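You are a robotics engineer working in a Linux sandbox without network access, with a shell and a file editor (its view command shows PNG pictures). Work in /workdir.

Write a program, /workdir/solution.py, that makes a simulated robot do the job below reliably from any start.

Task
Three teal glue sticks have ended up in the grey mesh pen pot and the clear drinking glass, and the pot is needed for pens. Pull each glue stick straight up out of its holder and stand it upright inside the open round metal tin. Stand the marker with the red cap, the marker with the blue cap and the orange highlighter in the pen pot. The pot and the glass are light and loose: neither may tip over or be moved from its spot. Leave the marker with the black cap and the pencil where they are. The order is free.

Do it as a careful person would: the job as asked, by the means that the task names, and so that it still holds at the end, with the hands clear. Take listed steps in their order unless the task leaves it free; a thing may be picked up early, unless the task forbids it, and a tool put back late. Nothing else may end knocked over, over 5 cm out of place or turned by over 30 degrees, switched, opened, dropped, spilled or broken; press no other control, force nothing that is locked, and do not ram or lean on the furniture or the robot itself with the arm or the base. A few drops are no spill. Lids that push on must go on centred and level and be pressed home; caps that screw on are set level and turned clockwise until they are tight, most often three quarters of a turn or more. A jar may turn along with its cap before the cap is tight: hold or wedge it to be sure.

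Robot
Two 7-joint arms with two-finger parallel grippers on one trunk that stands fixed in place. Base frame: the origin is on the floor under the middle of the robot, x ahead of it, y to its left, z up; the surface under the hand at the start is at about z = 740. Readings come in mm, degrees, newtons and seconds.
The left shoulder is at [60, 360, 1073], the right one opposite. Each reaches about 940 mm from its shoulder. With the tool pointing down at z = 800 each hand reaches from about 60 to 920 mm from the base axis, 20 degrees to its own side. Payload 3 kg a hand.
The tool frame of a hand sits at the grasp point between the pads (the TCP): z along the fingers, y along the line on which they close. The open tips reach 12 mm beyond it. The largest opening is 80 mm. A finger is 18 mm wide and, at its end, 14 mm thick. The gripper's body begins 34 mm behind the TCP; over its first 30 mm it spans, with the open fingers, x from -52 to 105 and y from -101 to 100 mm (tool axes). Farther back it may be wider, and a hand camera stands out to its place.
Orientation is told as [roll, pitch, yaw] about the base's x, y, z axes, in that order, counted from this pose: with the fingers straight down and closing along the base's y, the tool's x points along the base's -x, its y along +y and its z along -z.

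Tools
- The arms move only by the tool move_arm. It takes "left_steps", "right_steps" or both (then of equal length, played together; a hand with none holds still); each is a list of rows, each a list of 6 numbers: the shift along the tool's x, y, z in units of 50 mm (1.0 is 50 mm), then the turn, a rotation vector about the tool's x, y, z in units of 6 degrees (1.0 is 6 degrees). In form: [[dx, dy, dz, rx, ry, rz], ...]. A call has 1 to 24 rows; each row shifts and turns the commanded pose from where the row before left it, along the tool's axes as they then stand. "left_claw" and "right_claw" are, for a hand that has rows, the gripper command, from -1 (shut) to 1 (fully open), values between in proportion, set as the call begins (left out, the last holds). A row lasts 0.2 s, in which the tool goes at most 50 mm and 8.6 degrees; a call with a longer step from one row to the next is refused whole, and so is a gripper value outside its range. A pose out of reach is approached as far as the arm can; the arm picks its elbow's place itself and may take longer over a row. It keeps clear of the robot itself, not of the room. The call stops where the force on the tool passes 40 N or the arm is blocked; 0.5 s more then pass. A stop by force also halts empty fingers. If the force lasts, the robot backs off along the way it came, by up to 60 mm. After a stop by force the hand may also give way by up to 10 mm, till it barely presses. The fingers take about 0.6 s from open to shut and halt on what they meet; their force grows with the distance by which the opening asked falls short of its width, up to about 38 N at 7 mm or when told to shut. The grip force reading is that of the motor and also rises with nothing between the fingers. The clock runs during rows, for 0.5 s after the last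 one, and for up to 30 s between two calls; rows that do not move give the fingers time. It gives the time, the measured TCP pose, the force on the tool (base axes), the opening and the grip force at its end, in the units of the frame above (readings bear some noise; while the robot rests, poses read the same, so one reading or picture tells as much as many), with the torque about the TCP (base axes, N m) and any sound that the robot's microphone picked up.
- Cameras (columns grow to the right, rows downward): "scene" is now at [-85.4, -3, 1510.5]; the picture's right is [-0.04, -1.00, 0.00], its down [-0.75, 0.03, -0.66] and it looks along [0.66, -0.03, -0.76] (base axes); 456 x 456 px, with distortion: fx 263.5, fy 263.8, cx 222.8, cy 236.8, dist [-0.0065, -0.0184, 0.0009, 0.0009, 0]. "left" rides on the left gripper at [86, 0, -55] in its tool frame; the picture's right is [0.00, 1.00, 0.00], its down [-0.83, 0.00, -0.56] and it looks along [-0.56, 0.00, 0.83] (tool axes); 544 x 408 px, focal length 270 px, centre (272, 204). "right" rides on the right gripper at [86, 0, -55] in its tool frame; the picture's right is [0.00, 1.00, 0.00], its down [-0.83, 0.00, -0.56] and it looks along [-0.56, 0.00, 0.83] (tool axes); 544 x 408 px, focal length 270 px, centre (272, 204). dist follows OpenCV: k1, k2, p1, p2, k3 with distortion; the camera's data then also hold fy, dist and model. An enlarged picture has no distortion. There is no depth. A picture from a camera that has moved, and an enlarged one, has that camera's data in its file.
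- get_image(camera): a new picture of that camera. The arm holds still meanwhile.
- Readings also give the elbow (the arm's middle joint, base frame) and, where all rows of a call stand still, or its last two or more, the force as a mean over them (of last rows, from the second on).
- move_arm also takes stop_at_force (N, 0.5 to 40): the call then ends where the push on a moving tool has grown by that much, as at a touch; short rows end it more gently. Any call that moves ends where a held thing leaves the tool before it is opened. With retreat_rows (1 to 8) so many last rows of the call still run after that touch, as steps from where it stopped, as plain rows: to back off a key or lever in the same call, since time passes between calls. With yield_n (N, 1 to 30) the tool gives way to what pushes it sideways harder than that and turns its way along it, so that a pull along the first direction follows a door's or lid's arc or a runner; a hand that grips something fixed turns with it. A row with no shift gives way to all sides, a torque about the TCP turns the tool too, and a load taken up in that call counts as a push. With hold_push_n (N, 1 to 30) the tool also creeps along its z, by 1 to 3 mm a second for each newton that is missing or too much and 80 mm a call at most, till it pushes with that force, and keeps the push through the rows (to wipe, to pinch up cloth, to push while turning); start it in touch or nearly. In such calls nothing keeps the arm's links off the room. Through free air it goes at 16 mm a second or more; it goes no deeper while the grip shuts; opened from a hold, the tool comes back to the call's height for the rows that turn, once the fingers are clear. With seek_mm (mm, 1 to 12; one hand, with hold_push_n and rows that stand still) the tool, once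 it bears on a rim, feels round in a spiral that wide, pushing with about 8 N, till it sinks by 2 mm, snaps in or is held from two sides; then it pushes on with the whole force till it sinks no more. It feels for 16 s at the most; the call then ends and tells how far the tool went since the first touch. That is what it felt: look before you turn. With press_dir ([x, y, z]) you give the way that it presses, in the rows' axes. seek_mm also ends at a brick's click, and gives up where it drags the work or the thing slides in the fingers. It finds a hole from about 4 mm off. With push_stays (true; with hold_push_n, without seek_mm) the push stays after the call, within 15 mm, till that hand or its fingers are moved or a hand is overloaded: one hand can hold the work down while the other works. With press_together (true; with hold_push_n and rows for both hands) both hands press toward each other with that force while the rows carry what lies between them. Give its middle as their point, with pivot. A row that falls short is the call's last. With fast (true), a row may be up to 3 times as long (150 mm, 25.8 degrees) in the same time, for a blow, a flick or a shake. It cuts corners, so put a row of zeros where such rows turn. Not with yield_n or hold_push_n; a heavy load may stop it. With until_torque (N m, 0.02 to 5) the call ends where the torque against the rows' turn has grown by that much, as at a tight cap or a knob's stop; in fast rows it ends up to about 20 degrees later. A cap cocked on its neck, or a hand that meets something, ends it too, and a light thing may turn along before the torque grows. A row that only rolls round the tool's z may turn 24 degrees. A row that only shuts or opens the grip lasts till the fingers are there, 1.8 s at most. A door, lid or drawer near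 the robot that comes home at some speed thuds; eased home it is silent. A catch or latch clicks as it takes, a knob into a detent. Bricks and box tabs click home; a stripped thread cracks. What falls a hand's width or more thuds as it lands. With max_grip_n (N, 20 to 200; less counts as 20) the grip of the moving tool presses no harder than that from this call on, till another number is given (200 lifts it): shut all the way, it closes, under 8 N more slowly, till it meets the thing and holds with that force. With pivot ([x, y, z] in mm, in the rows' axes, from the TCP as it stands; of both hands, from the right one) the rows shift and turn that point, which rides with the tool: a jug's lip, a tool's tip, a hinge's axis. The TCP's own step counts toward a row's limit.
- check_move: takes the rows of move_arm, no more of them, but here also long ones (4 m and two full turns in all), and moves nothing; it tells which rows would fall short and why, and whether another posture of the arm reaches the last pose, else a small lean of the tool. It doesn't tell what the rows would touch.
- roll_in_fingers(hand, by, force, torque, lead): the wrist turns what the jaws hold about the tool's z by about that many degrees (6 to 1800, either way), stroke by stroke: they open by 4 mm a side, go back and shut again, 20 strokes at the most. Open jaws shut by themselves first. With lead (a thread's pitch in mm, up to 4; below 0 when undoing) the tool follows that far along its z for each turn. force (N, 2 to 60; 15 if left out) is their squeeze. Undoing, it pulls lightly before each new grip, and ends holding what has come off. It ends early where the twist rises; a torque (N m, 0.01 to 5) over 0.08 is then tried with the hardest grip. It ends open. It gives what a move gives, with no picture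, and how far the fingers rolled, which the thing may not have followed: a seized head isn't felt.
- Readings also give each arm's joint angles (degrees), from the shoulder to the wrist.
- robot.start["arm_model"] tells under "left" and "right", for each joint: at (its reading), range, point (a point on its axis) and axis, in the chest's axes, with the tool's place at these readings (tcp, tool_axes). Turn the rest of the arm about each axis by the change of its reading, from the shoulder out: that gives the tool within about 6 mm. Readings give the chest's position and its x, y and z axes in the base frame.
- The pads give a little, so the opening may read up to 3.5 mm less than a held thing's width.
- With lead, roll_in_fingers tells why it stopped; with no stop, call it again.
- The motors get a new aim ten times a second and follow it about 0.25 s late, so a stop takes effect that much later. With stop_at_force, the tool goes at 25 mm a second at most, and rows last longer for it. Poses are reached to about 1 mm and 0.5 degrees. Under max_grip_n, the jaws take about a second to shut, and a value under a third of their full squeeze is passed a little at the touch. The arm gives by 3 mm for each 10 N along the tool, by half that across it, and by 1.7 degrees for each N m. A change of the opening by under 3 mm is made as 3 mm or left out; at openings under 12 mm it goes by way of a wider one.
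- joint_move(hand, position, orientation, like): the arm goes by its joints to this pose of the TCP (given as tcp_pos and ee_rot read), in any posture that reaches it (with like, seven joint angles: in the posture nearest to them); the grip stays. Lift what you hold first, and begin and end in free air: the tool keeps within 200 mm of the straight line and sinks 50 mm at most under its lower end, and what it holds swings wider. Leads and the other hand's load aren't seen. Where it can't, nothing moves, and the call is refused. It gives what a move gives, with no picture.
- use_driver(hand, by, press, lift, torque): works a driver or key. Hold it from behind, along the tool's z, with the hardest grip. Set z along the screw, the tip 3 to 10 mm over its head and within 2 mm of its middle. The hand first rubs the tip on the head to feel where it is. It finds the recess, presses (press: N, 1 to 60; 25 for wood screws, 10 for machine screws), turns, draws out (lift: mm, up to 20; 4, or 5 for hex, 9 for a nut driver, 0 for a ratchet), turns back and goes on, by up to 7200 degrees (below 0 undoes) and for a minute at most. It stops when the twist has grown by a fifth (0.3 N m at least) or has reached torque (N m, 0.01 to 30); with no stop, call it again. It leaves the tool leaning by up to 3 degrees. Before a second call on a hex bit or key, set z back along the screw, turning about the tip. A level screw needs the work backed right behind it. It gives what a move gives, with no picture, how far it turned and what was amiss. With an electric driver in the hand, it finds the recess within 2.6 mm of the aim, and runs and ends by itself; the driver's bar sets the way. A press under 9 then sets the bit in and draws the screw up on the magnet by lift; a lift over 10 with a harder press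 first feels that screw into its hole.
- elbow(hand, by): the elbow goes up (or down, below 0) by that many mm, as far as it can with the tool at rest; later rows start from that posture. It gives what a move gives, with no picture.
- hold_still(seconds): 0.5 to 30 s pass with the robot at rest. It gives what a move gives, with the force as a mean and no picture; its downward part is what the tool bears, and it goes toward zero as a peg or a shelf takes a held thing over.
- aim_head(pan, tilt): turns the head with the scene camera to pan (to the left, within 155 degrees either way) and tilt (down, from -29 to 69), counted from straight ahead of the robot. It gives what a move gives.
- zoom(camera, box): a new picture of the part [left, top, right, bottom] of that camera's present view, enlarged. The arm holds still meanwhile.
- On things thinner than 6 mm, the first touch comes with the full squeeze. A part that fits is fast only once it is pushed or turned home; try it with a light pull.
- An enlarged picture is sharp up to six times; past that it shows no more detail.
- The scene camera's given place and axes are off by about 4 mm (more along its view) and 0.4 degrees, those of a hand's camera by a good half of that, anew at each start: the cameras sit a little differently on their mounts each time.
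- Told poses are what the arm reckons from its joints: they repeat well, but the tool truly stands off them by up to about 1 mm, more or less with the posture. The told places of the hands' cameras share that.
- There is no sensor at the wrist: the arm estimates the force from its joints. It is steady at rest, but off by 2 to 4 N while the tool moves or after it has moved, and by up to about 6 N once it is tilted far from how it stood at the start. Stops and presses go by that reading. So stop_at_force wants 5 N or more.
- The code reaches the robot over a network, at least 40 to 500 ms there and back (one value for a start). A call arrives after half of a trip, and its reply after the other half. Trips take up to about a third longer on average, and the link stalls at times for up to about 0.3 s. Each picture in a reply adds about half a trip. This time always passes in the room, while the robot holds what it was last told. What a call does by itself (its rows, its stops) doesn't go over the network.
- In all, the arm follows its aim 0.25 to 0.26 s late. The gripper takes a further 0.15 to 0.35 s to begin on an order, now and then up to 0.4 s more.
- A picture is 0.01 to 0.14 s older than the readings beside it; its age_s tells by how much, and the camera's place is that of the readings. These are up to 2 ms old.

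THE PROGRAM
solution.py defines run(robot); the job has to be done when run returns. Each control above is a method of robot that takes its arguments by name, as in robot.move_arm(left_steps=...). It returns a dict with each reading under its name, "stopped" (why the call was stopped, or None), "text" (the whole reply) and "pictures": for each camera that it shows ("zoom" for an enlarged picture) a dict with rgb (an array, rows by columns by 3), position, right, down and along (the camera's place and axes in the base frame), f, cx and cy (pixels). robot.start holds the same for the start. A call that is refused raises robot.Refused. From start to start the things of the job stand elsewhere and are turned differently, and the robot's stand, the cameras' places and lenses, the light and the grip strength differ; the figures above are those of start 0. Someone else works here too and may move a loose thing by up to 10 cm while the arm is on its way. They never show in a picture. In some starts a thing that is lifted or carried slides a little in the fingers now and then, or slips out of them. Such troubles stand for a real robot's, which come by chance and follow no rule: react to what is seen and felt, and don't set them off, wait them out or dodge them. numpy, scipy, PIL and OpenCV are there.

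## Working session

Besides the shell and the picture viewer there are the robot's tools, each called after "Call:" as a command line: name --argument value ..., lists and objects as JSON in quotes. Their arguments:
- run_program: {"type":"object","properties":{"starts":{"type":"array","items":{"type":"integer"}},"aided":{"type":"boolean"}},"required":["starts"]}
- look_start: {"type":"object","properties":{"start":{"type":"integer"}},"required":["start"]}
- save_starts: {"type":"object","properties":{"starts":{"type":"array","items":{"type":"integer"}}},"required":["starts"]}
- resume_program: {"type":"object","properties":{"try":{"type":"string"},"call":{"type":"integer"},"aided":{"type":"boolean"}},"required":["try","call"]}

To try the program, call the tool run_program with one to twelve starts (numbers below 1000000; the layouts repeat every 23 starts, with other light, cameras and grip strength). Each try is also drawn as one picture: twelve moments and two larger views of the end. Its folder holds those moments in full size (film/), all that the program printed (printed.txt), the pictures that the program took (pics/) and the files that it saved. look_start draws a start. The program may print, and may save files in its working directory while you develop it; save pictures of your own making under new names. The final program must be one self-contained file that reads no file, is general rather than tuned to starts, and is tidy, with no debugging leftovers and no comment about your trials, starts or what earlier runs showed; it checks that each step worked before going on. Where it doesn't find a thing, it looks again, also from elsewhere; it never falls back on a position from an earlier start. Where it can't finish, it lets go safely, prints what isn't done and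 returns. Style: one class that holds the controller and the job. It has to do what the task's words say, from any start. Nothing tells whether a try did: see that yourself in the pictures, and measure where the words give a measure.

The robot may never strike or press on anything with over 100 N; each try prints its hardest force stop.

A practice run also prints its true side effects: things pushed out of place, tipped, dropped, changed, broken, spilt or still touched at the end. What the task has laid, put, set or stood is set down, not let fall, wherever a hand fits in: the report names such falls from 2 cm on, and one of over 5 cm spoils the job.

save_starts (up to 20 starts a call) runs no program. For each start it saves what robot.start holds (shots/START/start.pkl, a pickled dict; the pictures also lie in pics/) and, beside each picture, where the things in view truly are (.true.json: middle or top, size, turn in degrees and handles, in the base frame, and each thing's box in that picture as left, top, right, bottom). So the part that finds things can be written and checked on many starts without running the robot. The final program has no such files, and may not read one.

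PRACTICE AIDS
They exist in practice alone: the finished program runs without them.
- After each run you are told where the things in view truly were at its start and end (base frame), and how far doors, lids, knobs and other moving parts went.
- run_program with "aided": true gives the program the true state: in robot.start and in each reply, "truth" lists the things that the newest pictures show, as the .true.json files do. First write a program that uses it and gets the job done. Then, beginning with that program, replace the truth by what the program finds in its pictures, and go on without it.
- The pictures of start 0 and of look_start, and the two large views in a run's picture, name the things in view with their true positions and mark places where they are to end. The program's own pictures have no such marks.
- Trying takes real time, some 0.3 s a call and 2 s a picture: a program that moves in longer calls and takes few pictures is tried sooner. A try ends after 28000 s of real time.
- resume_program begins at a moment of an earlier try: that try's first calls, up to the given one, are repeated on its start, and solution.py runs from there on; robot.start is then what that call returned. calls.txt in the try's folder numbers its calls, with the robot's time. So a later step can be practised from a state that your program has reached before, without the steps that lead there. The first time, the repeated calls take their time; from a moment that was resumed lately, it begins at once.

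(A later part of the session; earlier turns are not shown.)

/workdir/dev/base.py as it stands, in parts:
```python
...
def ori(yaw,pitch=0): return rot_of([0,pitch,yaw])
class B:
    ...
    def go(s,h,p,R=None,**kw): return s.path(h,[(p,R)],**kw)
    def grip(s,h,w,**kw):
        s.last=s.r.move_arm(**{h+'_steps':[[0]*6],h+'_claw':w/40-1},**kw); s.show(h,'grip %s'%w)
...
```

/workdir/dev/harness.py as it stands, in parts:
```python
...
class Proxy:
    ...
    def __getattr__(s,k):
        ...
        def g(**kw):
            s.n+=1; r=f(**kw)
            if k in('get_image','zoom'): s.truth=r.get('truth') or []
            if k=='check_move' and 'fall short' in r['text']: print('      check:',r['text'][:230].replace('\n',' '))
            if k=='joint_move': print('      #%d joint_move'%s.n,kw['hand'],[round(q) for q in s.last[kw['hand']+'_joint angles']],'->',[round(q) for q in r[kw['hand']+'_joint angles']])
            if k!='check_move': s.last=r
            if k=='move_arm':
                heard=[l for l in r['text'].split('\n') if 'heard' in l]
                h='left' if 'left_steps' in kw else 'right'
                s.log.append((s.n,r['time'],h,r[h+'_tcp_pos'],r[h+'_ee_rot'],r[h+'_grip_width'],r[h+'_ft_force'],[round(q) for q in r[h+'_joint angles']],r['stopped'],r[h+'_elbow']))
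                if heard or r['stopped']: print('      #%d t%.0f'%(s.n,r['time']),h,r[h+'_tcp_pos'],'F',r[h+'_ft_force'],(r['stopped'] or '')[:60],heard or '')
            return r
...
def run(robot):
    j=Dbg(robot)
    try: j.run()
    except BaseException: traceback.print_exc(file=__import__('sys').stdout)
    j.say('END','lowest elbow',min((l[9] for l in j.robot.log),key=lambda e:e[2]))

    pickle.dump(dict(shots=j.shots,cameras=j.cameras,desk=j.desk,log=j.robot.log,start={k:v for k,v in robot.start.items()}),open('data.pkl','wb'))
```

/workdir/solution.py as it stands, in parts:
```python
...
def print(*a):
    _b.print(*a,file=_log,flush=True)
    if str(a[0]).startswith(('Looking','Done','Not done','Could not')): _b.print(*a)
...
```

Call:
run_program --starts '[1,2,10,15,18,21]' --aided true

```text
start 1: the program ran to its end; ended at 135 s after 84 calls; force stops 0; side effects: glue stick is still touched; picture: runs/015_start1/film.png
truly, at the start (base frame, mm): glue stick middle [675.0, 50.0, 792.0], turned -90.0 degrees; tin top [662.0, -120.0, 744.0], turned 8.0 degrees; glue stick middle [705.0, 50.0, 792.0], turned -90.0 degrees; glue stick middle [680.0, -300.0, 800.0], turned -90.0 degrees; marker pen middle [559.0, 76.0, 749.0], turned -131.0 degrees; pen pot middle [690.0, 50.0, 789.0], turned -90.0 degrees; highlighter middle [649.0, 388.0, 748.0], turned 39.0 degrees; marker pen middle [608.0, 226.0, 749.0], turned 88.0 degrees; tumbler middle [680.0, -300.0, 786.0], turned -90.0 degrees; cable tin middle [662.0, -120.0, 775.0], turned 8.0 degrees; clear cables sticker middle [819.0, -144.0, 740.0], turned -106.0 degrees; backing of the cables sticker middle [822.0, -135.0, 740.0], turned -106.0 degrees
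truly, at the end (base frame, mm): glue stick middle [685.0, -109.0, 792.0], turned -130.0 degrees; tin top [662.0, -120.0, 744.0], turned 8.0 degrees; glue stick middle [645.0, -92.0, 919.0], turned -130.0 degrees; glue stick middle [680.0, -300.0, 800.0], turned -90.0 degrees; marker pen middle [559.0, 76.0, 749.0], turned -131.0 degrees; pen pot middle [690.0, 50.0, 789.0], turned -90.0 degrees; highlighter middle [649.0, 388.0, 748.0], turned 39.0 degrees; marker pen middle [608.0, 226.0, 749.0], turned 88.0 degrees; tumbler middle [680.0, -300.0, 786.0], turned -90.0 degrees; cable tin middle [662.0, -120.0, 775.0], turned 8.0 degrees; clear cables sticker middle [819.0, -144.0, 740.0], turned -106.0 degrees; backing of the cables sticker middle [822.0, -135.0, 740.0], turned -106.0 degrees; backing of the grow sticker middle [850.0, 27.0, 740.0], turned -59.0 degrees; clear grow sticker middle [855.0, 19.0, 740.0], turned -59.0 degrees; lake photo middle [827.0, -315.0, 740.0], turned -84.0 degrees; clear explore sticker middle [811.0, 169.0, 740.0], turned -97.0 degrees
Traceback (most recent call last):
  File "solution.py", line 1291, in run
    try: j.run()
         ~~~~~^^
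  File "solution.py", line 1193, in run
    idle = 0 if self.work() else idle + 1
                ~~~~~~~~~^^
  File "solution.py", line 1161, in work
    self.deliver()
    ~~~~~~~~~~~~^^
  File "solution.py", line 1283, in deliver
    def deliver(s): s.tag='deliver'; s.say('DELIVER w',s.opening(s.held.hand)); super().deliver()
                                                                                ~~~~~~~~~~~~~~~^^
  File "solution.py", line 1123, in deliver
    if self.put_down(home) is None:
       ~~~~~~~~~~~~~^^^^^^
  File "solution.py", line 1100, in put_down
    spot = self.hover(place)
  File "solution.py", line 1087, in hover
    spot = (place and self.plan_release(place)) or self.plan_release(None)
                      ~~~~~~~~~~~~~~~~~^^^^^^^
  File "solution.py", line 1044, in plan_release
    return self.best(options, [held.hand], self.rods, enough, 100)
           ~~~~~~~~~^^^^^^^^^^^^^^^^^^^^^^^^^^^^^^^^^^^^^^^^^^^^^^
  File "solution.py", line 1285, in best
    t=_time.process_time(); c=super().best(*a)
                              ~~~~~~~~~~~~^^^^
  File "solution.py", line 970, in best
    self.make_room_for(choice.hand)
    ~~~~~~~~~~~~~~~~~~^^^^^^^^^^^^^
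  File "solution.py", line 328, in make_room_for
    self.park(OTHER[hand])
    ~~~~~~~~~^^^^^^^^^^^^^
  File "solution.py", line 322, in park
    self.state = self.robot.joint_move(hand=hand, position=position.tolist(),
                 ~~~~~~~~~~~~~~~~~~~~~^^^^^^^^^^^^^^^^^^^^^^^^^^^^^^^^^^^^^^^
  File "solution.py", line 1227, in g
    if k=='joint_move': print('      #%d joint_move'%s.n,kw['hand'],[round(q) for q in s.last[kw['hand']+'_joint angles']],'->',[round(q) for q in r[kw['hand']+'_joint angles']])
                                                                                       ~~~~~~^^^^^^^^^^^^^^^^^^^^^^^^^^^^
KeyError: 'right_joint angles'

start 2: the program ran to its end; ended at 364 s after 242 calls; force stops 0; side effects: none; picture: runs/015_start2/film.png
truly, at the start (base frame, mm): glue stick middle [725.0, -50.0, 792.0], turned -90.0 degrees; tin top [666.0, -239.0, 744.0], turned 26.0 degrees; glue stick middle [755.0, -50.0, 792.0], turned -90.0 degrees; glue stick middle [730.0, -400.0, 800.0], turned -90.0 degrees; marker pen middle [779.0, 71.0, 749.0], turned -73.0 degrees; pen pot middle [740.0, -50.0, 789.0], turned -90.0 degrees; highlighter middle [682.0, 66.0, 748.0], turned 82.0 degrees; marker pen middle [672.0, 314.0, 749.0], turned -47.0 degrees; tumbler middle [730.0, -400.0, 786.0], turned -90.0 degrees; cable tin middle [666.0, -239.0, 775.0], turned 26.0 degrees; clear cables sticker middle [869.0, -244.0, 740.0], turned -106.0 degrees
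truly, at the end (base frame, mm): glue stick middle [698.0, -238.0, 792.0], turned -80.0 degrees; tin top [666.0, -239.0, 744.0], turned 26.0 degrees; glue stick middle [651.0, -210.0, 792.0], turned -80.0 degrees; glue stick middle [648.0, -268.0, 792.0], turned -20.0 degrees; marker pen middle [762.0, -43.0, 811.0], turned -87.0 degrees; pen pot middle [740.0, -50.0, 789.0], turned -90.0 degrees; highlighter middle [732.0, -69.0, 805.0], turned -76.0 degrees; marker pen middle [725.0, -34.0, 811.0], turned -66.0 degrees; tumbler middle [730.0, -400.0, 786.0], turned -90.0 degrees; cable tin middle [666.0, -239.0, 775.0], turned 26.0 degrees
truly, parts that move: printer scan button slides from 0 (shut) to 2 (open) mm: -0 at the start, -0 to -0 on the way, -0 at the end; printer test button slides from 0 (shut) to 2 (open) mm: -0 at the start, -0 to -0 on the way, -0 at the end; printer stop button slides from 0 (shut) to 2 (open) mm: -0 at the start, -0 to -0 on the way, -0 at the end; printer power button slides from 0 (shut) to 2 (open) mm: -0 at the start, -0 to -0 on the way, -0 at the end; printer copy button slides from 0 (shut) to 2 (open) mm: -0 at the start, -0 to -0 on the way, -0 at the end
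Done.

start 10: the program ran to its end; ended at 953 s after 671 calls; force stops 0; side effects: none; picture: runs/015_start10/film.png
truly, at the start (base frame, mm): glue stick middle [675.0, 0.0, 792.0], turned -90.0 degrees; tin top [646.0, -215.0, 744.0], turned 91.0 degrees; glue stick middle [705.0, 0.0, 792.0], turned -90.0 degrees; glue stick middle [680.0, -350.0, 800.0], turned -90.0 degrees; marker pen middle [576.0, -91.0, 749.0], turned 1.0 degrees; pen pot middle [690.0, 0.0, 789.0], turned -90.0 degrees; highlighter middle [608.0, 266.0, 748.0], turned -118.0 degrees; marker pen middle [734.0, 429.0, 749.0], turned 113.0 degrees; tumbler middle [680.0, -350.0, 786.0], turned -90.0 degrees; cable tin middle [646.0, -215.0, 775.0], turned 91.0 degrees; clear hello sticker middle [824.0, 281.0, 740.0], turned -77.0 degrees; backing of the explore sticker middle [812.0, 128.0, 740.0], turned -97.0 degrees; backing of the hello sticker middle [822.0, 290.0, 740.0], turned -77.0 degrees; clear explore sticker middle [811.0, 119.0, 740.0], turned -97.0 degrees; printer test button middle [928.0, 420.0, 913.0], slid to -0.0 (shut 0.0, open 2.0); printer power button middle [876.0, 486.0, 913.0], slid to -0.0 (shut 0.0, open 2.0)
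truly, at the end (base frame, mm): glue stick middle [675.0, 5.0, 792.0], turned -79.0 degrees; tin top [646.0, -215.0, 744.0], turned 91.0 degrees; glue stick middle [709.0, 7.0, 792.0], turned -88.0 degrees; glue stick middle [680.0, -350.0, 800.0], turned -90.0 degrees; marker pen middle [576.0, -91.0, 749.0], turned 1.0 degrees; pen pot middle [694.0, 6.0, 789.0], turned -88.0 degrees; highlighter middle [608.0, 266.0, 748.0], turned -118.0 degrees; marker pen middle [734.0, 429.0, 749.0], turned 113.0 degrees; tumbler middle [680.0, -350.0, 786.0], turned -90.0 degrees; cable tin middle [646.0, -215.0, 775.0], turned 91.0 degrees
truly, parts that move: printer test button slides from 0 (shut) to 2 (open) mm: -0 at the start, -0 to -0 on the way, -0 at the end; printer power button slides from 0 (shut) to 2 (open) mm: -0 at the start, -0 to -0 on the way, -0 at the end; printer copy button slides from 0 (shut) to 2 (open) mm: -0 at the start, -0 to -0 on the way, -0 at the end; printer scan button slides from 0 (shut) to 2 (open) mm: -0 at the start, -0 to -0 on the way, -0 at the end; printer stop button slides from 0 (shut) to 2 (open) mm: -0 at the start, -0 to -0 on the way, -0 at the end
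Looking again: the glue stick left the fingers.
Looking again: the fingers met something on their way to the glue stick.
Looking again: the fingers met something on their way to the glue stick.
Looking again: the fingers met something on their way to the glue stick.
Looking again: the fingers met something on their way to the glue stick.
Looking again: the fingers met something on their way to the glue stick.
Looking again: the fingers met something on their way to the glue stick.
Looking again: the fingers met something on their way to the glue stick.
Looking again: the fingers met something on their way to the glue stick.
Looking again: the fingers met something on their way to the glue stick.
Looking again: the fingers met something on their way to the glue stick.
Looking again: the fingers met something on their way to the glue stick.
Looking again: the glue stick shows differently at each look.
Looking again: the glue stick shows differently at each look.
Looking again: the fingers met something on their way to the glue stick.
Looking again: the right hand fell short: out of reach.
Looking again: the fingers met something on their way to the glue stick.
Looking again: the fingers met something on their way to the glue stick.
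Looking again: the fingers met something on their way to the glue stick.
Looking again: the fingers met something on their way to the glue stick.
Not done: red marker not stood in the pot; blue marker not stood in the pot; highlighter not stood in the pot; glue stick not stood in the tin; glue stick not stood in the tin; glue stick not stood in the tin.

start 15: the program ran to its end; ended at 390 s after 243 calls; force stops 0; side effects: highlighter is still touched; picture: runs/015_start15/film.png
truly, at the start (base frame, mm): glue stick middle [675.0, 0.0, 792.0], turned -90.0 degrees; tin top [612.0, -178.0, 744.0], turned 103.0 degrees; glue stick middle [705.0, 0.0, 792.0], turned -90.0 degrees; glue stick middle [680.0, -350.0, 800.0], turned -90.0 degrees; marker pen middle [621.0, 17.0, 749.0], turned 96.0 degrees; pen pot middle [690.0, 0.0, 789.0], turned -90.0 degrees; highlighter middle [564.0, 347.0, 748.0], turned 96.0 degrees; marker pen middle [629.0, 377.0, 749.0], turned 113.0 degrees; tumbler middle [680.0, -350.0, 786.0], turned -90.0 degrees; cable tin middle [612.0, -178.0, 775.0], turned 103.0 degrees; clear cables sticker middle [819.0, -194.0, 740.0], turned -106.0 degrees; backing of the cables sticker middle [822.0, -185.0, 740.0], turned -106.0 degrees
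truly, at the end (base frame, mm): glue stick middle [644.0, -178.0, 792.0], turned -70.0 degrees; tin top [612.0, -178.0, 744.0], turned 103.0 degrees; glue stick middle [593.0, -150.0, 792.0], turned -70.0 degrees; glue stick middle [594.0, -208.0, 792.0], turned -50.0 degrees; marker pen middle [683.0, -21.0, 811.0], turned 114.0 degrees; pen pot middle [690.0, 0.0, 789.0], turned -90.0 degrees; highlighter middle [713.0, 2.0, 963.0], turned -164.0 degrees; marker pen middle [629.0, 377.0, 749.0], turned 113.0 degrees; tumbler middle [680.0, -350.0, 786.0], turned -90.0 degrees; backing of the grow sticker middle [850.0, -23.0, 740.0], turned -59.0 degrees; clear explore sticker middle [811.0, 119.0, 740.0], turned -97.0 degrees; clear grow sticker middle [855.0, -31.0, 740.0], turned -59.0 degrees; backing of the explore sticker middle [812.0, 128.0, 740.0], turned -97.0 degrees; cable tin middle [612.0, -178.0, 775.0], turned 103.0 degrees; backing of the cables sticker middle [822.0, -185.0, 740.0], turned -106.0 degrees; clear cables sticker middle [819.0, -194.0, 740.0], turned -106.0 degrees
truly, parts that move: printer power button slides from 0 (shut) to 2 (open) mm: -0 at the start, -0 to -0 on the way, -0 at the end; printer copy button slides from 0 (shut) to 2 (open) mm: -0 at the start, -0 to -0 on the way, -0 at the end; printer stop button slides from 0 (shut) to 2 (open) mm: -0 at the start, -0 to -0 on the way, -0 at the end; printer scan button slides from 0 (shut) to 2 (open) mm: -0 at the start, -0 to -0 on the way, -0 at the end; printer test button slides from 0 (shut) to 2 (open) mm: -0 at the start, -0 to -0 on the way, -0 at the end; printer paper flap turns from 0 (shut) to 90 (open) degrees: 90 at the start, 90 to 90 on the way, 90 at the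 end; printer tray extension slides from 0 (shut) to 82 (open) mm: 0 at the start, 0 to 0 on the way, 0 at the end
Looking again: the highlighter is not where it was.
Looking again: the highlighter shows differently at each look.
Traceback (most recent call last):
  File "solution.py", line 1291, in run
    try: j.run()
         ~~~~~^^
  File "solution.py", line 1193, in run
    idle = 0 if self.work() else idle + 1
                ~~~~~~~~~^^
  File "solution.py", line 1161, in work
    self.deliver()
    ~~~~~~~~~~~~^^
  File "solution.py", line 1283, in deliver
    def deliver(s): s.tag='deliver'; s.say('DELIVER w',s.opening(s.held.hand)); super().deliver()
                                                                                ~~~~~~~~~~~~~~~^^
  File "solution.py", line 1123, in deliver
    if self.put_down(home) is None:
       ~~~~~~~~~~~~~^^^^^^
  File "solution.py", line 1100, in put_down
    spot = self.hover(place)
  File "solution.py", line 1087, in hover
    spot = (place and self.plan_release(place)) or self.plan_release(None)
                      ~~~~~~~~~~~~~~~~~^^^^^^^
  File "solution.py", line 1044, in plan_release
    return self.best(options, [held.hand], self.rods, enough, 100)
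           ~~~~~~~~~^^^^^^^^^^^^^^^^^^^^^^^^^^^^^^^^^^^^^^^^^^^^^^
  File "solution.py", line 1285, in best
    t=_time.process_time(); c=super().best(*a)
                              ~~~~~~~~~~~~^^^^
  File "solution.py", line 970, in best
    self.make_room_for(choice.hand)
    ~~~~~~~~~~~~~~~~~~^^^^^^^^^^^^^
  File "solution.py", line 328, in make_room_for
    self.park(OTHER[hand])
    ~~~~~~~~~^^^^^^^^^^^^^
  File "solution.py", line 322, in park
    self.state = self.robot.joint_move(hand=hand, position=position.tolist(),
                 ~~~~~~~~~~~~~~~~~~~~~^^^^^^^^^^^^^^^^^^^^^^^^^^^^^^^^^^^^^^^
  File "solution.py", line 1227, in g
    if k=='joint_move': print('      #%d joint_move'%s.n,kw['hand'],[round(q) for q in s.last[kw['hand']+'_joint angles']],'->',[round(q) for q in r[kw['hand']+'_joint angles']])
                                                                                       ~~~~~~^^^^^^^^^^^^^^^^^^^^^^^^^^^^
KeyError: 'right_joint angles'

start 18: the program ran to its end; ended at 111 s after 83 calls; force stops 0; side effects: glue is still touched; picture: runs/015_start18/film.png
truly, at the start (base frame, mm): glue stick middle [675.0, 50.0, 792.0], turned -90.0 degrees; tin top [640.0, -130.0, 744.0], turned -90.0 degrees; glue stick middle [705.0, 50.0, 792.0], turned -90.0 degrees; glue stick middle [680.0, -300.0, 800.0], turned -90.0 degrees; marker pen middle [531.0, -169.0, 749.0], turned -89.0 degrees; pen pot middle [690.0, 50.0, 789.0], turned -90.0 degrees; highlighter middle [647.0, 287.0, 748.0], turned -41.0 degrees; marker pen middle [679.0, 416.0, 749.0], turned -20.0 degrees; tumbler middle [680.0, -300.0, 786.0], turned -90.0 degrees; cable tin middle [640.0, -130.0, 775.0], turned -90.0 degrees; backing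 of the explore sticker middle [812.0, 178.0, 740.0], turned -97.0 degrees; clear explore sticker middle [811.0, 169.0, 740.0], turned -97.0 degrees; clear hello sticker middle [824.0, 331.0, 740.0], turned -77.0 degrees; backing of the hello sticker middle [822.0, 340.0, 740.0], turned -77.0 degrees
truly, at the end (base frame, mm): glue stick middle [671.0, -128.0, 918.0], turned -126.0 degrees; tin top [640.0, -130.0, 744.0], turned -90.0 degrees; glue stick middle [705.0, 50.0, 792.0], turned -90.0 degrees; glue stick middle [680.0, -300.0, 800.0], turned -90.0 degrees; marker pen middle [531.0, -169.0, 749.0], turned -89.0 degrees; pen pot middle [690.0, 50.0, 789.0], turned -90.0 degrees; highlighter middle [647.0, 287.0, 748.0], turned -41.0 degrees; marker pen middle [679.0, 416.0, 749.0], turned -20.0 degrees; tumbler middle [680.0, -300.0, 786.0], turned -90.0 degrees; cable tin middle [640.0, -130.0, 775.0], turned -90.0 degrees; clear cables sticker middle [820.0, -144.0, 740.0], turned -106.0 degrees; backing of the cables sticker middle [822.0, -135.0, 740.0], turned -106.0 degrees; clear grow sticker middle [855.0, 19.0, 740.0], turned -59.0 degrees; backing of the grow sticker middle [850.0, 27.0, 740.0], turned -59.0 degrees; lake photo middle [827.0, -315.0, 740.0], turned -84.0 degrees; clear sticker paper packet middle [968.0, -146.0, 744.0], turned -87.0 degrees
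truly, parts that move: printer power button slides from 0 (shut) to 2 (open) mm: -0 at the start, -0 to -0 on the way, -0 at the end; printer copy button slides from 0 (shut) to 2 (open) mm: -0 at the start, -0 to -0 on the way, -0 at the end; printer scan button slides from 0 (shut) to 2 (open) mm: -0 at the start, -0 to -0 on the way, -0 at the end
Looking again: the glue stick left the fingers.
Traceback (most recent call last):
  File "solution.py", line 1291, in run
    try: j.run()
         ~~~~~^^
  File "solution.py", line 1193, in run
    idle = 0 if self.work() else idle + 1
                ~~~~~~~~~^^
  File "solution.py", line 1161, in work
    self.deliver()
    ~~~~~~~~~~~~^^
  File "solution.py", line 1283, in deliver
    def deliver(s): s.tag='deliver'; s.say('DELIVER w',s.opening(s.held.hand)); super().deliver()
                                                                                ~~~~~~~~~~~~~~~^^
  File "solution.py", line 1123, in deliver
    if self.put_down(home) is None:
       ~~~~~~~~~~~~~^^^^^^
  File "solution.py", line 1100, in put_down
    spot = self.hover(place)
  File "solution.py", line 1087, in hover
    spot = (place and self.plan_release(place)) or self.plan_release(None)
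                      ~~~~~~~~~~~~~~~~~^^^^^^^
  File "solution.py", line 1044, in plan_release
    return self.best(options, [held.hand], self.rods, enough, 100)
           ~~~~~~~~~^^^^^^^^^^^^^^^^^^^^^^^^^^^^^^^^^^^^^^^^^^^^^^
  File "solution.py", line 1285, in best
    t=_time.process_time(); c=super().best(*a)
                              ~~~~~~~~~~~~^^^^
  File "solution.py", line 970, in best
    self.make_room_for(choice.hand)
    ~~~~~~~~~~~~~~~~~~^^^^^^^^^^^^^
  File "solution.py", line 328, in make_room_for
    self.park(OTHER[hand])
    ~~~~~~~~~^^^^^^^^^^^^^
  File "solution.py", line 322, in park
    self.state = self.robot.joint_move(hand=hand, position=position.tolist(),
                 ~~~~~~~~~~~~~~~~~~~~~^^^^^^^^^^^^^^^^^^^^^^^^^^^^^^^^^^^^^^^
  File "solution.py", line 1227, in g
    if k=='joint_move': print('      #%d joint_move'%s.n,kw['hand'],[round(q) for q in s.last[kw['hand']+'_joint angles']],'->',[round(q) for q in r[kw['hand']+'_joint angles']])
                                                                                       ~~~~~~^^^^^^^^^^^^^^^^^^^^^^^^^^^^
KeyError: 'right_joint angles'

start 21: the program ran to its end; ended at 443 s after 258 calls; force stops 0; side effects: none; picture: runs/015_start21/film.png
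truly, at the start (base frame, mm): glue stick middle [725.0, -50.0, 792.0], turned -90.0 degrees; tin top [732.0, -199.0, 744.0], turned 176.0 degrees; glue stick middle [755.0, -50.0, 792.0], turned -90.0 degrees; glue stick middle [730.0, -400.0, 800.0], turned -90.0 degrees; marker pen middle [582.0, -158.0, 749.0], turned 86.0 degrees; pen pot middle [740.0, -50.0, 789.0], turned -90.0 degrees; highlighter middle [721.0, 338.0, 748.0], turned 124.0 degrees; marker pen middle [787.0, 121.0, 749.0], turned -93.0 degrees; tumbler middle [730.0, -400.0, 786.0], turned -90.0 degrees; printer scan button middle [961.0, 392.0, 913.0], slid to -0.0 (shut 0.0, open 2.0); backing of the hello sticker middle [872.0, 240.0, 740.0], turned -77.0 degrees; clear hello sticker middle [874.0, 231.0, 740.0], turned -77.0 degrees; printer test button middle [978.0, 370.0, 913.0], slid to -0.0 (shut 0.0, open 2.0); printer stop button middle [996.0, 348.0, 913.0], slid to -0.0 (shut 0.0, open 2.0); backing of the explore sticker middle [862.0, 78.0, 740.0], turned -97.0 degrees; clear explore sticker middle [861.0, 69.0, 740.0], turned -97.0 degrees
truly, at the end (base frame, mm): glue stick middle [762.0, -198.0, 792.0], turned -80.0 degrees; tin top [732.0, -199.0, 744.0], turned 176.0 degrees; glue stick middle [712.0, -170.0, 792.0], turned -70.0 degrees; glue stick middle [713.0, -229.0, 792.0], turned -60.0 degrees; marker pen middle [723.0, -35.0, 811.0], turned 48.0 degrees; pen pot middle [740.0, -50.0, 789.0], turned -90.0 degrees; highlighter middle [716.0, -52.0, 805.0], turned -103.0 degrees; marker pen middle [763.0, -47.0, 811.0], turned -105.0 degrees; tumbler middle [730.0, -400.0, 786.0], turned -90.0 degrees
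truly, parts that move: printer scan button slides from 0 (shut) to 2 (open) mm: -0 at the start, -0 to -0 on the way, -0 at the end; printer test button slides from 0 (shut) to 2 (open) mm: -0 at the start, -0 to -0 on the way, -0 at the end; printer stop button slides from 0 (shut) to 2 (open) mm: -0 at the start, -0 to -0 on the way, -0 at the end; printer power button slides from 0 (shut) to 2 (open) mm: -0 at the start, -0 to -0 on the way, -0 at the end; printer copy button slides from 0 (shut) to 2 (open) mm: -0 at the start, -0 to -0 on the way, -0 at the end; top pedestal drawer slides from 0 (shut) to 455 (open) mm: 0 at the start, 0 to 0 on the way, 0 at the end
Looking again: the red marker is not where it was.
Done.
```

```bash
cd /workdir; sed -i "s/            if k!='check_move': s.last=r/            if 'left_joint angles' in r: s.last=r/; s/traceback.print_exc(file=__import__('sys').stdout)/print('Could not',traceback.format_exc()[-400:])/" dev/harness.py; sed -n 1,75p runs/015_start10/log.txt | cut -c1-190
```

```text
#0 t0 SURVEY
       ? None red [576.0, -92.0, 749.0] el0 az0 q0.79 e[-0.1, -0.8, -0.3] t0/1
       ? None blue[737.0, 427.0, 749.0] el0 az111 q0.71 e[2.8, -1.7, -0.3] t0/113
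       ? None high[610.0, 265.0, 748.0] el0 az-118 q0.78 e[2.0, -0.7, 0.3] t0/-118
#9 t10 inspect right glass
     glass [679.1, -351.3] q0.61 d1.3 e [-0.9, -1.3]
       ? glass glue[679.0, -351.0, 800.0] el90 az0 q0.73 e[-0.6, -0.8, 0.5] t0/-90
#14 t22 inspect right tin
     tin [644.5, -216.0] q0.63 d1.0 e [-1.5, -1.0]
#18 t26 inspect right pot
     pot [689.3, -1.5] q0.76 d0.4 e [-0.7, -1.5]
       ? pot glue[704.0, -1.0, 792.0] el90 az0 q0.75 e[-0.7, -1.5, 0.5] t0/-90
       ? pot glue[674.0, -1.0, 792.0] el90 az0 q0.62 e[-0.6, -1.4, 0.5] t0/-90
     plan ('right', [679.4, -1.4, 834.0], 'yaw 0 pitch 0 open 29.0 gap 1.8 cost 1.9') 0.5s
#23 t30 FETCH glue[674.0, -1.0, 792.0] el90 az0 q0.62 e[-0.6, -1.4, 0.5] t0/-90
     pot [688.7, -1.4] q0.83 d0.6 e [-1.3, -1.4]
     refit glue[675.0, -1.0, 792.0] el90 az0 q0.59 e[0.1, -1.5, 0.5] t0/-90
     plan ('right', [680.1, -1.5, 834.0], 'yaw 0 pitch 0 open 29.0 gap 2.2 cost 1.9') 0.3s
#35 t46    lowered off [-0.3, 0.1, 0.1] q [25, 46, 6, 85, -6, 49, 34]
      #37 t49 right [680.2, -1.9, 899.0] F [1.3, 0.2, 0.0] stopped in row 5 (right hand): the held thing left the tool; 
Looking again: the glue stick left the fingers.
#38 t51 SURVEY
       ? None red [575.0, -91.0, 749.0] el0 az0 q0.81 e[-0.9, -0.0, -0.3] t0/1
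       ? None blue[737.0, 427.0, 749.0] el0 az112 q0.82 e[2.7, -2.1, -0.3] t0/113
       ? None high[610.0, 265.0, 748.0] el0 az-118 q0.81 e[2.0, -0.8, 0.3] t0/-118
#46 t60 inspect right glass
     glass [678.6, -350.9] q0.68 d0.7 e [-1.4, -0.9]
       ? glass glue[679.0, -351.0, 800.0] el90 az0 q0.75 e[-1.2, -0.7, 0.5] t0/-90
#51 t72 inspect right tin
     tin [643.9, -215.9] q0.67 d1.9 e [-2.1, -0.9]
#55 t76 inspect right pot
     pot [689.6, -1.3] q0.72 d0.2 e [-0.4, -1.3]
       ? pot glue[705.0, -1.0, 792.0] el90 az0 q0.77 e[-0.4, -1.2, 0.5] t0/-90
       ? pot glue[671.0, -1.0, 792.0] el90 az0 q0.67 e[-0.5, -1.4, 0.5] t0/-81
     plan ('right', [673.0, -1.4, 827.0], 'yaw -0 pitch 0 open 34.6 gap -1.0 cost 1.0') 0.5s
#60 t80 FETCH glue[671.0, -1.0, 792.0] el90 az0 q0.67 e[-0.5, -1.4, 0.5] t0/-81
     pot [688.8, -1.4] q0.57 d0.8 e [-1.2, -1.4]
     refit glue[671.0, -2.0, 792.0] el90 az0 q0.54 e[-0.3, -1.7, 0.5] t0/-81
     plan ('right', [670.7, -1.7, 827.0], 'yaw 45 pitch 0 open 34.6 gap -1.0 cost 0.7') 0.2s
     pot [689.4, -1.9] q0.58 d0.7 e [-0.6, -1.9]
     refit glue[671.0, -2.0, 792.0] el90 az0 q0.59 e[-0.1, -2.0, 0.5] t0/-81
     plan ('right', [672.7, -0.2, 827.0], 'yaw 45 pitch 0 open 34.6 gap -1.0 cost 1.0') 0.3s
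      #71 t94 right [673.2, -0.5, 850.4] F [-0.2, -1.6, 1.9] stopped in row 2 (right hand): the force on the tool changed 
      #72 t96 right [673.4, 0.6, 850.4] F [-0.5, -0.8, 1.2] stopped in row 5 (right hand): the force on the tool changed 
#72 t96    lowered off [0.7, 0.8, 23.4] q [21, 44, 11, 87, -10, 50, -9]
Looking again: the fingers met something on their way to the glue stick.
#73 t98 SURVEY
     weak glass [677.5, -351.3] 0.36
       ? None red [576.0, -92.0, 749.0] el0 az-0 q0.77 e[-0.0, -1.2, -0.3] t0/1
       ? None blue[737.0, 427.0, 749.0] el0 az111 q0.67 e[3.1, -1.5, -0.3] t0/113
       ? None high[610.0, 265.0, 748.0] el0 az-118 q0.73 e[1.9, -0.7, 0.3] t0/-118
#81 t107 inspect right glass
     glass [679.0, -351.3] q0.66 d1.5 e [-1.0, -1.3]
       ? glass glue[679.0, -351.0, 800.0] el90 az0 q0.76 e[-1.1, -0.9, 0.5] t0/-90
#86 t119 inspect right tin
     tin [644.3, -215.8] q0.70 d2.5 e [-1.7, -0.8]
#90 t123 inspect right pot
     pot [689.9, -0.2] q0.73 d1.8 e [-0.1, -1.2]
       ? pot glue[705.0, -0.0, 792.0] el90 az0 q0.78 e[-0.2, -1.3, 0.5] t0/-90
       ? pot glue[671.0, -1.0, 792.0] el90 az0 q0.65 e[-0.1, -2.1, 0.5] t0/-81
     plan ('right', [672.7, 0.7, 827.0], 'yaw 45 pitch 0 open 34.6 gap -0.8 cost 1.0') 0.5s
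#95 t128 FETCH glue[671.0, -1.0, 792.0] el90 az0 q0.65 e[-0.1, -2.1, 0.5] t0/-81
     pot [690.0, -0.5] q0.67 d0.4 e [-0.0, -1.5]
     refit glue[671.0, -1.0, 792.0] el90 az0 q0.60 e[0.4, -1.6, 0.5] t0/-81
     plan ('right', [673.1, 1.1, 827.0], 'yaw 45 pitch 0 open 34.6 gap -0.9 cost 1.0') 0.3s
      #105 t141 right [673.9, 1.5, 850.2] F [0.6, 0.2, 1.3] stopped in row 2 (right hand): the force on the tool changed 
      #106 t143 right [673.8, 1.4, 850.2] F [-0.3, -0.3, 1.9] stopped in row 5 (right hand): the force on the tool changed 
#106 t143    lowered off [0.7, 0.3, 23.2] q [21, 45, 12, 86, -11, 50, -8]
Looking again: the fingers met something on their way to the glue stick.
#107 t145 SURVEY
       ? None red [576.0, -92.0, 749.0] el0 az0 q0.80 e[-0.4, -0.9, -0.3] t0/1
       ? None blue[737.0, 427.0, 749.0] el0 az111 q0.71 e[2.7, -1.7, -0.3] t0/113
       ? None high[610.0, 265.0, 748.0] el0 az-118 q0.76 e[1.8, -0.7, 0.3] t0/-118
#115 t154 inspect right glass
     glass [678.6, -351.1] q0.64 d1.0 e [-1.4, -1.1]
```

```bash
cd /workdir; cat dev/base.py > solution.py; cat >> solution.py <<'E'

def run(robot):
    b=B(robot); h='right'
    def T(tag):
        t=robot.get_image(camera='scene')['truth']
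        print(tag,[(x['name'][:4],x['centre'],x['tilt']) for x in t if x['name'] in('glue stick','pen pot')])
    b.show=lambda h,tag='':print(tag,b.last[h+'_tcp_pos'],'w',b.last[h+'_grip_width'],b.last[h+'_ft_force'],(b.last['stopped'] or '')[:20])
    b.go('left',[480,390,1100],ori(0))
    b.go(h,[690,0,900],ori(0)); b.grip(h,34)
    for z in (847,842,834,828):
        b.go(h,[690,0,z],stop_at_force=6); b.grip(h,52); b.grip(h,34)
    T('after')
    b.go(h,[690,0,900]); b.grip(h,30)
    for z in (850.3,851.3):
        b.go(h,[675,0,860]); b.go(h,[675,0,z],step=2); b.grip(h,0); b.go(h,[675,0,870],step=8); T('lift')
        if b.last[h+'_grip_width']>10:
            b.go(h,[675,0,980],step=16); b.go(h,[600,-100,980],ori(30),step=24); T('carry'); b.go(h,[675,0,980],ori(0),step=24); b.go(h,[675,0,z-2],stop_at_force=6)
        b.grip(h,30); b.go(h,[675,0,880]); T('end')
E
```

```text
(no output)
```

Call:
run_program --starts '[4]' --aided true

```text
start 4: the program ran to its end; ended at 78 s after 44 calls; force stops 0; side effects: none; picture: runs/016_start4/film.png
truly, at the start (base frame, mm): glue stick middle [675.0, 0.0, 792.0], turned -90.0 degrees; tin top [626.0, -144.0, 744.0], turned -90.0 degrees; glue stick middle [705.0, 0.0, 792.0], turned -90.0 degrees; glue stick middle [680.0, -350.0, 800.0], turned -90.0 degrees; marker pen middle [575.0, -5.0, 749.0], turned 145.0 degrees; pen pot middle [690.0, 0.0, 789.0], turned -90.0 degrees; highlighter middle [537.0, 286.0, 748.0], turned 120.0 degrees; marker pen middle [658.0, 230.0, 749.0], turned 119.0 degrees; tumbler middle [680.0, -350.0, 786.0], turned -90.0 degrees; cable tin middle [626.0, -144.0, 775.0], turned -90.0 degrees; clear cables sticker middle [819.0, -194.0, 740.0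], turned -106.0 degrees; backing of the cables sticker middle [822.0, -185.0, 740.0], turned -106.0 degrees; printer power button middle [876.0, 486.0, 913.0], slid to -0.0 (shut 0.0, open 2.0); printer stop button middle [946.0, 398.0, 913.0], slid to -0.0 (shut 0.0, open 2.0)
truly, at the end (base frame, mm): glue stick middle [674.0, 0.0, 792.0], turned -90.0 degrees; tin top [626.0, -144.0, 744.0], turned -90.0 degrees; glue stick middle [705.0, 0.0, 792.0], turned -90.0 degrees; glue stick middle [680.0, -350.0, 800.0], turned -90.0 degrees; marker pen middle [575.0, -5.0, 749.0], turned 145.0 degrees; pen pot middle [690.0, 1.0, 789.0], turned -90.0 degrees; highlighter middle [537.0, 286.0, 748.0], turned 120.0 degrees; marker pen middle [658.0, 230.0, 749.0], turned 119.0 degrees; tumbler middle [680.0, -350.0, 786.0], turned -90.0 degrees; cable tin middle [626.0, -144.0, 775.0], turned -90.0 degrees; backing of the grow sticker middle [850.0, -23.0, 740.0], turned -59.0 degrees; clear explore sticker middle [811.0, 119.0, 740.0], turned -97.0 degrees; clear grow sticker middle [855.0, -31.0, 740.0], turned -59.0 degrees; backing of the explore sticker middle [812.0, 128.0, 740.0], turned -97.0 degrees; backing of the cables sticker middle [822.0, -185.0, 740.0], turned -106.0 degrees; clear cables sticker middle [819.0, -194.0, 740.0], turned -106.0 degrees
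truly, parts that move: printer power button slides from 0 (shut) to 2 (open) mm: -0 at the start, -0 to -0 on the way, -0 at the end; printer stop button slides from 0 (shut) to 2 (open) mm: -0 at the start, -0 to -0 on the way, -0 at the end
3.8 [-0.9, 1.6, 0.4] 
after [('glue', [675.0, 0.0, 792.0], 0), ('glue', [705.0, 0.0, 792.0], 0), ('glue', [680.0, -350.0, 800.0], 0), ('pen ', [690.0, 0.0, 789.0], 0)]
go [690.   0. 900.] [689.1, 0.2, 899.6] w 33.8 [-0.5, 1.6, -0.6] 
grip 30 [689.2, 0.3, 900.0] w 29.8 [-0.5, 1.9, -0.2] 
go [675.   0. 860.] [674.4, -0.2, 860.0] w 29.8 [-0.2, -1.1, -2.5] 
go [675.    0.  850.3] [674.9, -0.2, 850.3] w 29.8 [-0.8, 0.3, -0.2] 
grip 0 [674.9, -0.3, 850.3] w 23.2 [-0.5, 0.2, -0.2] 
go [675.   0. 870.] [673.9, -0.1, 870.9] w 23.2 [0.6, 0.8, -2.0] 
lift [('glue', [675.0, 0.0, 813.0], 0), ('glue', [705.0, 0.0, 792.0], 0), ('glue', [680.0, -350.0, 800.0], 0), ('pen ', [690.0, 0.0, 789.0], 0)]
go [675.   0. 980.] [674.3, 0.6, 980.4] w 23.1 [-0.6, -2.8, -2.0] 
go [ 600. -100.  980.] [599.7, -99.4, 979.8] w 23.2 [1.5, 0.4, -0.9] 
carry [('glue', [600.0, -99.0, 922.0], 0), ('glue', [705.0, 0.0, 792.0], 0), ('glue', [680.0, -350.0, 800.0], 0), ('pen ', [690.0, 0.0, 789.0], 0)]
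go [675.   0. 980.] [674.8, 1.1, 980.6] w 23.1 [0.1, -0.2, -0.7] 
go [675.    0.  848.3] [675.0, 0.6, 850.5] w 23.2 [0.7, 1.9, -0.8] stopped in row 3 (ri
grip 30 [675.0, 0.5, 850.5] w 30.2 [0.3, 1.9, -0.9] 
go [675.   0. 880.] [674.9, -0.8, 879.3] w 30.2 [-0.7, 0.3, -1.2] 
end [('glue', [676.0, 0.0, 792.0], 0), ('glue', [705.0, 0.0, 792.0], 0), ('glue', [680.0, -350.0, 800.0], 0), ('pen ', [690.0, 1.0, 789.0], 0)]
go [675.   0. 860.] [674.9, -0.2, 860.0] w 30.2 [0.5, 0.1, 0.8] 
go [675.    0.  851.3] [675.1, -0.1, 851.7] w 30.2 [0.5, 0.8, 0.5] 
grip 0 [675.1, -0.1, 851.8] w 23.2 [0.7, 0.7, 0.7] 
go [675.   0. 870.] [674.9, -0.4, 870.2] w 23.2 [-0.2, -0.5, -2.0] 
lift [('glue', [676.0, 0.0, 811.0], 0), ('glue', [705.0, 0.0, 792.0], 0), ('glue', [680.0, -350.0, 800.0], 0), ('pen ', [690.0, 1.0, 789.0], 0)]
go [675.   0. 980.] [675.6, -1.0, 979.8] w 23.2 [-0.2, 2.4, 1.1] 
go [ 600. -100.  980.] [600.1, -100.8, 979.6] w 23.2 [-0.5, -0.3, -1.5] 
carry [('glue', [600.0, -100.0, 920.0], 1), ('glue', [705.0, 0.0, 792.0], 0), ('glue', [680.0, -350.0, 800.0], 0), ('pen ', [690.0, 1.0, 789.0], 0)]
go [675.   0. 980.] [675.4, -0.9, 979.8] w 23.2 [1.1, 0.3, -1.0] 
go [675.    0.  849.3] [675.1, -0.1, 851.9] w 23.2 [-0.4, 1.8, 0.2] stopped in row 3 (ri
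grip 30 [675.1, -0.1, 851.8] w 30.2 [-0.4, 1.7, -0.5] 
go [675.   0. 880.] [675.2, -1.0, 879.3] w 30.2 [-0.4, 0.8, 0.2] 
end [('glue', [674.0, 0.0, 792.0], 0), ('glue', [705.0, 0.0, 792.0], 0), ('glue', [680.0, -350.0, 800.0], 0), ('pen ', [690.0, 1.0, 789.0], 0)]
```

```bash
cd /workdir; head -18 runs/016_start4/printed.txt
```

```text
go [ 480.  390. 1100.] [479.7, 390.4, 1099.7] w 80.0 [0.0, -0.8, 0.3] 
go [690.   0. 900.] [689.6, -0.1, 900.4] w 80.0 [-0.7, 0.3, 0.2] 
grip 34 [689.4, 0.0, 899.2] w 34.5 [0.3, -0.2, -1.1] 
go [690.   0. 847.] [690.1, -0.6, 846.9] w 34.5 [0.2, 2.0, -1.6] 
grip 52 [690.1, -0.6, 846.8] w 44.1 [0.4, 2.1, -1.6] 
grip 34 [690.1, -0.6, 846.8] w 34.1 [0.3, 2.0, -1.6] 
go [690.   0. 842.] [690.2, -0.5, 841.7] w 34.1 [0.1, 3.0, -0.4] 
grip 52 [690.1, -0.5, 841.6] w 44.0 [0.2, 2.9, -0.7] 
grip 34 [690.1, -0.5, 841.7] w 34.0 [0.0, 2.9, -0.5] 
go [690.   0. 834.] [690.2, -0.6, 833.7] w 34.0 [-1.9, 0.8, -1.7] 
grip 52 [690.2, 0.2, 833.9] w 44.0 [-1.6, 1.9, -2.0] 
grip 34 [690.2, 0.2, 833.9] w 34.0 [-1.7, 1.8, -1.8] 
go [690.   0. 828.] [690.3, -0.1, 828.8] w 33.8 [-0.5, 1.4, 1.3] stopped in row 1 (ri
grip 52 [690.2, -0.0, 829.0] w 34.8 [-1.2, 1.7, 1.1] 
grip 34 [690.2, -0.1, 829.0] w 33.8 [-0.9, 1.6, 0.4] 
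after [('glue', [675.0, 0.0, 792.0], 0), ('glue', [705.0, 0.0, 792.0], 0), ('glue', [680.0, -350.0, 800.0], 0), ('pen ', [690.0, 0.0, 789.0], 0)]
go [690.   0. 900.] [689.1, 0.2, 899.6] w 33.8 [-0.5, 1.6, -0.6] 
grip 30 [689.2, 0.3, 900.0] w 29.8 [-0.5, 1.9, -0.2] 
```

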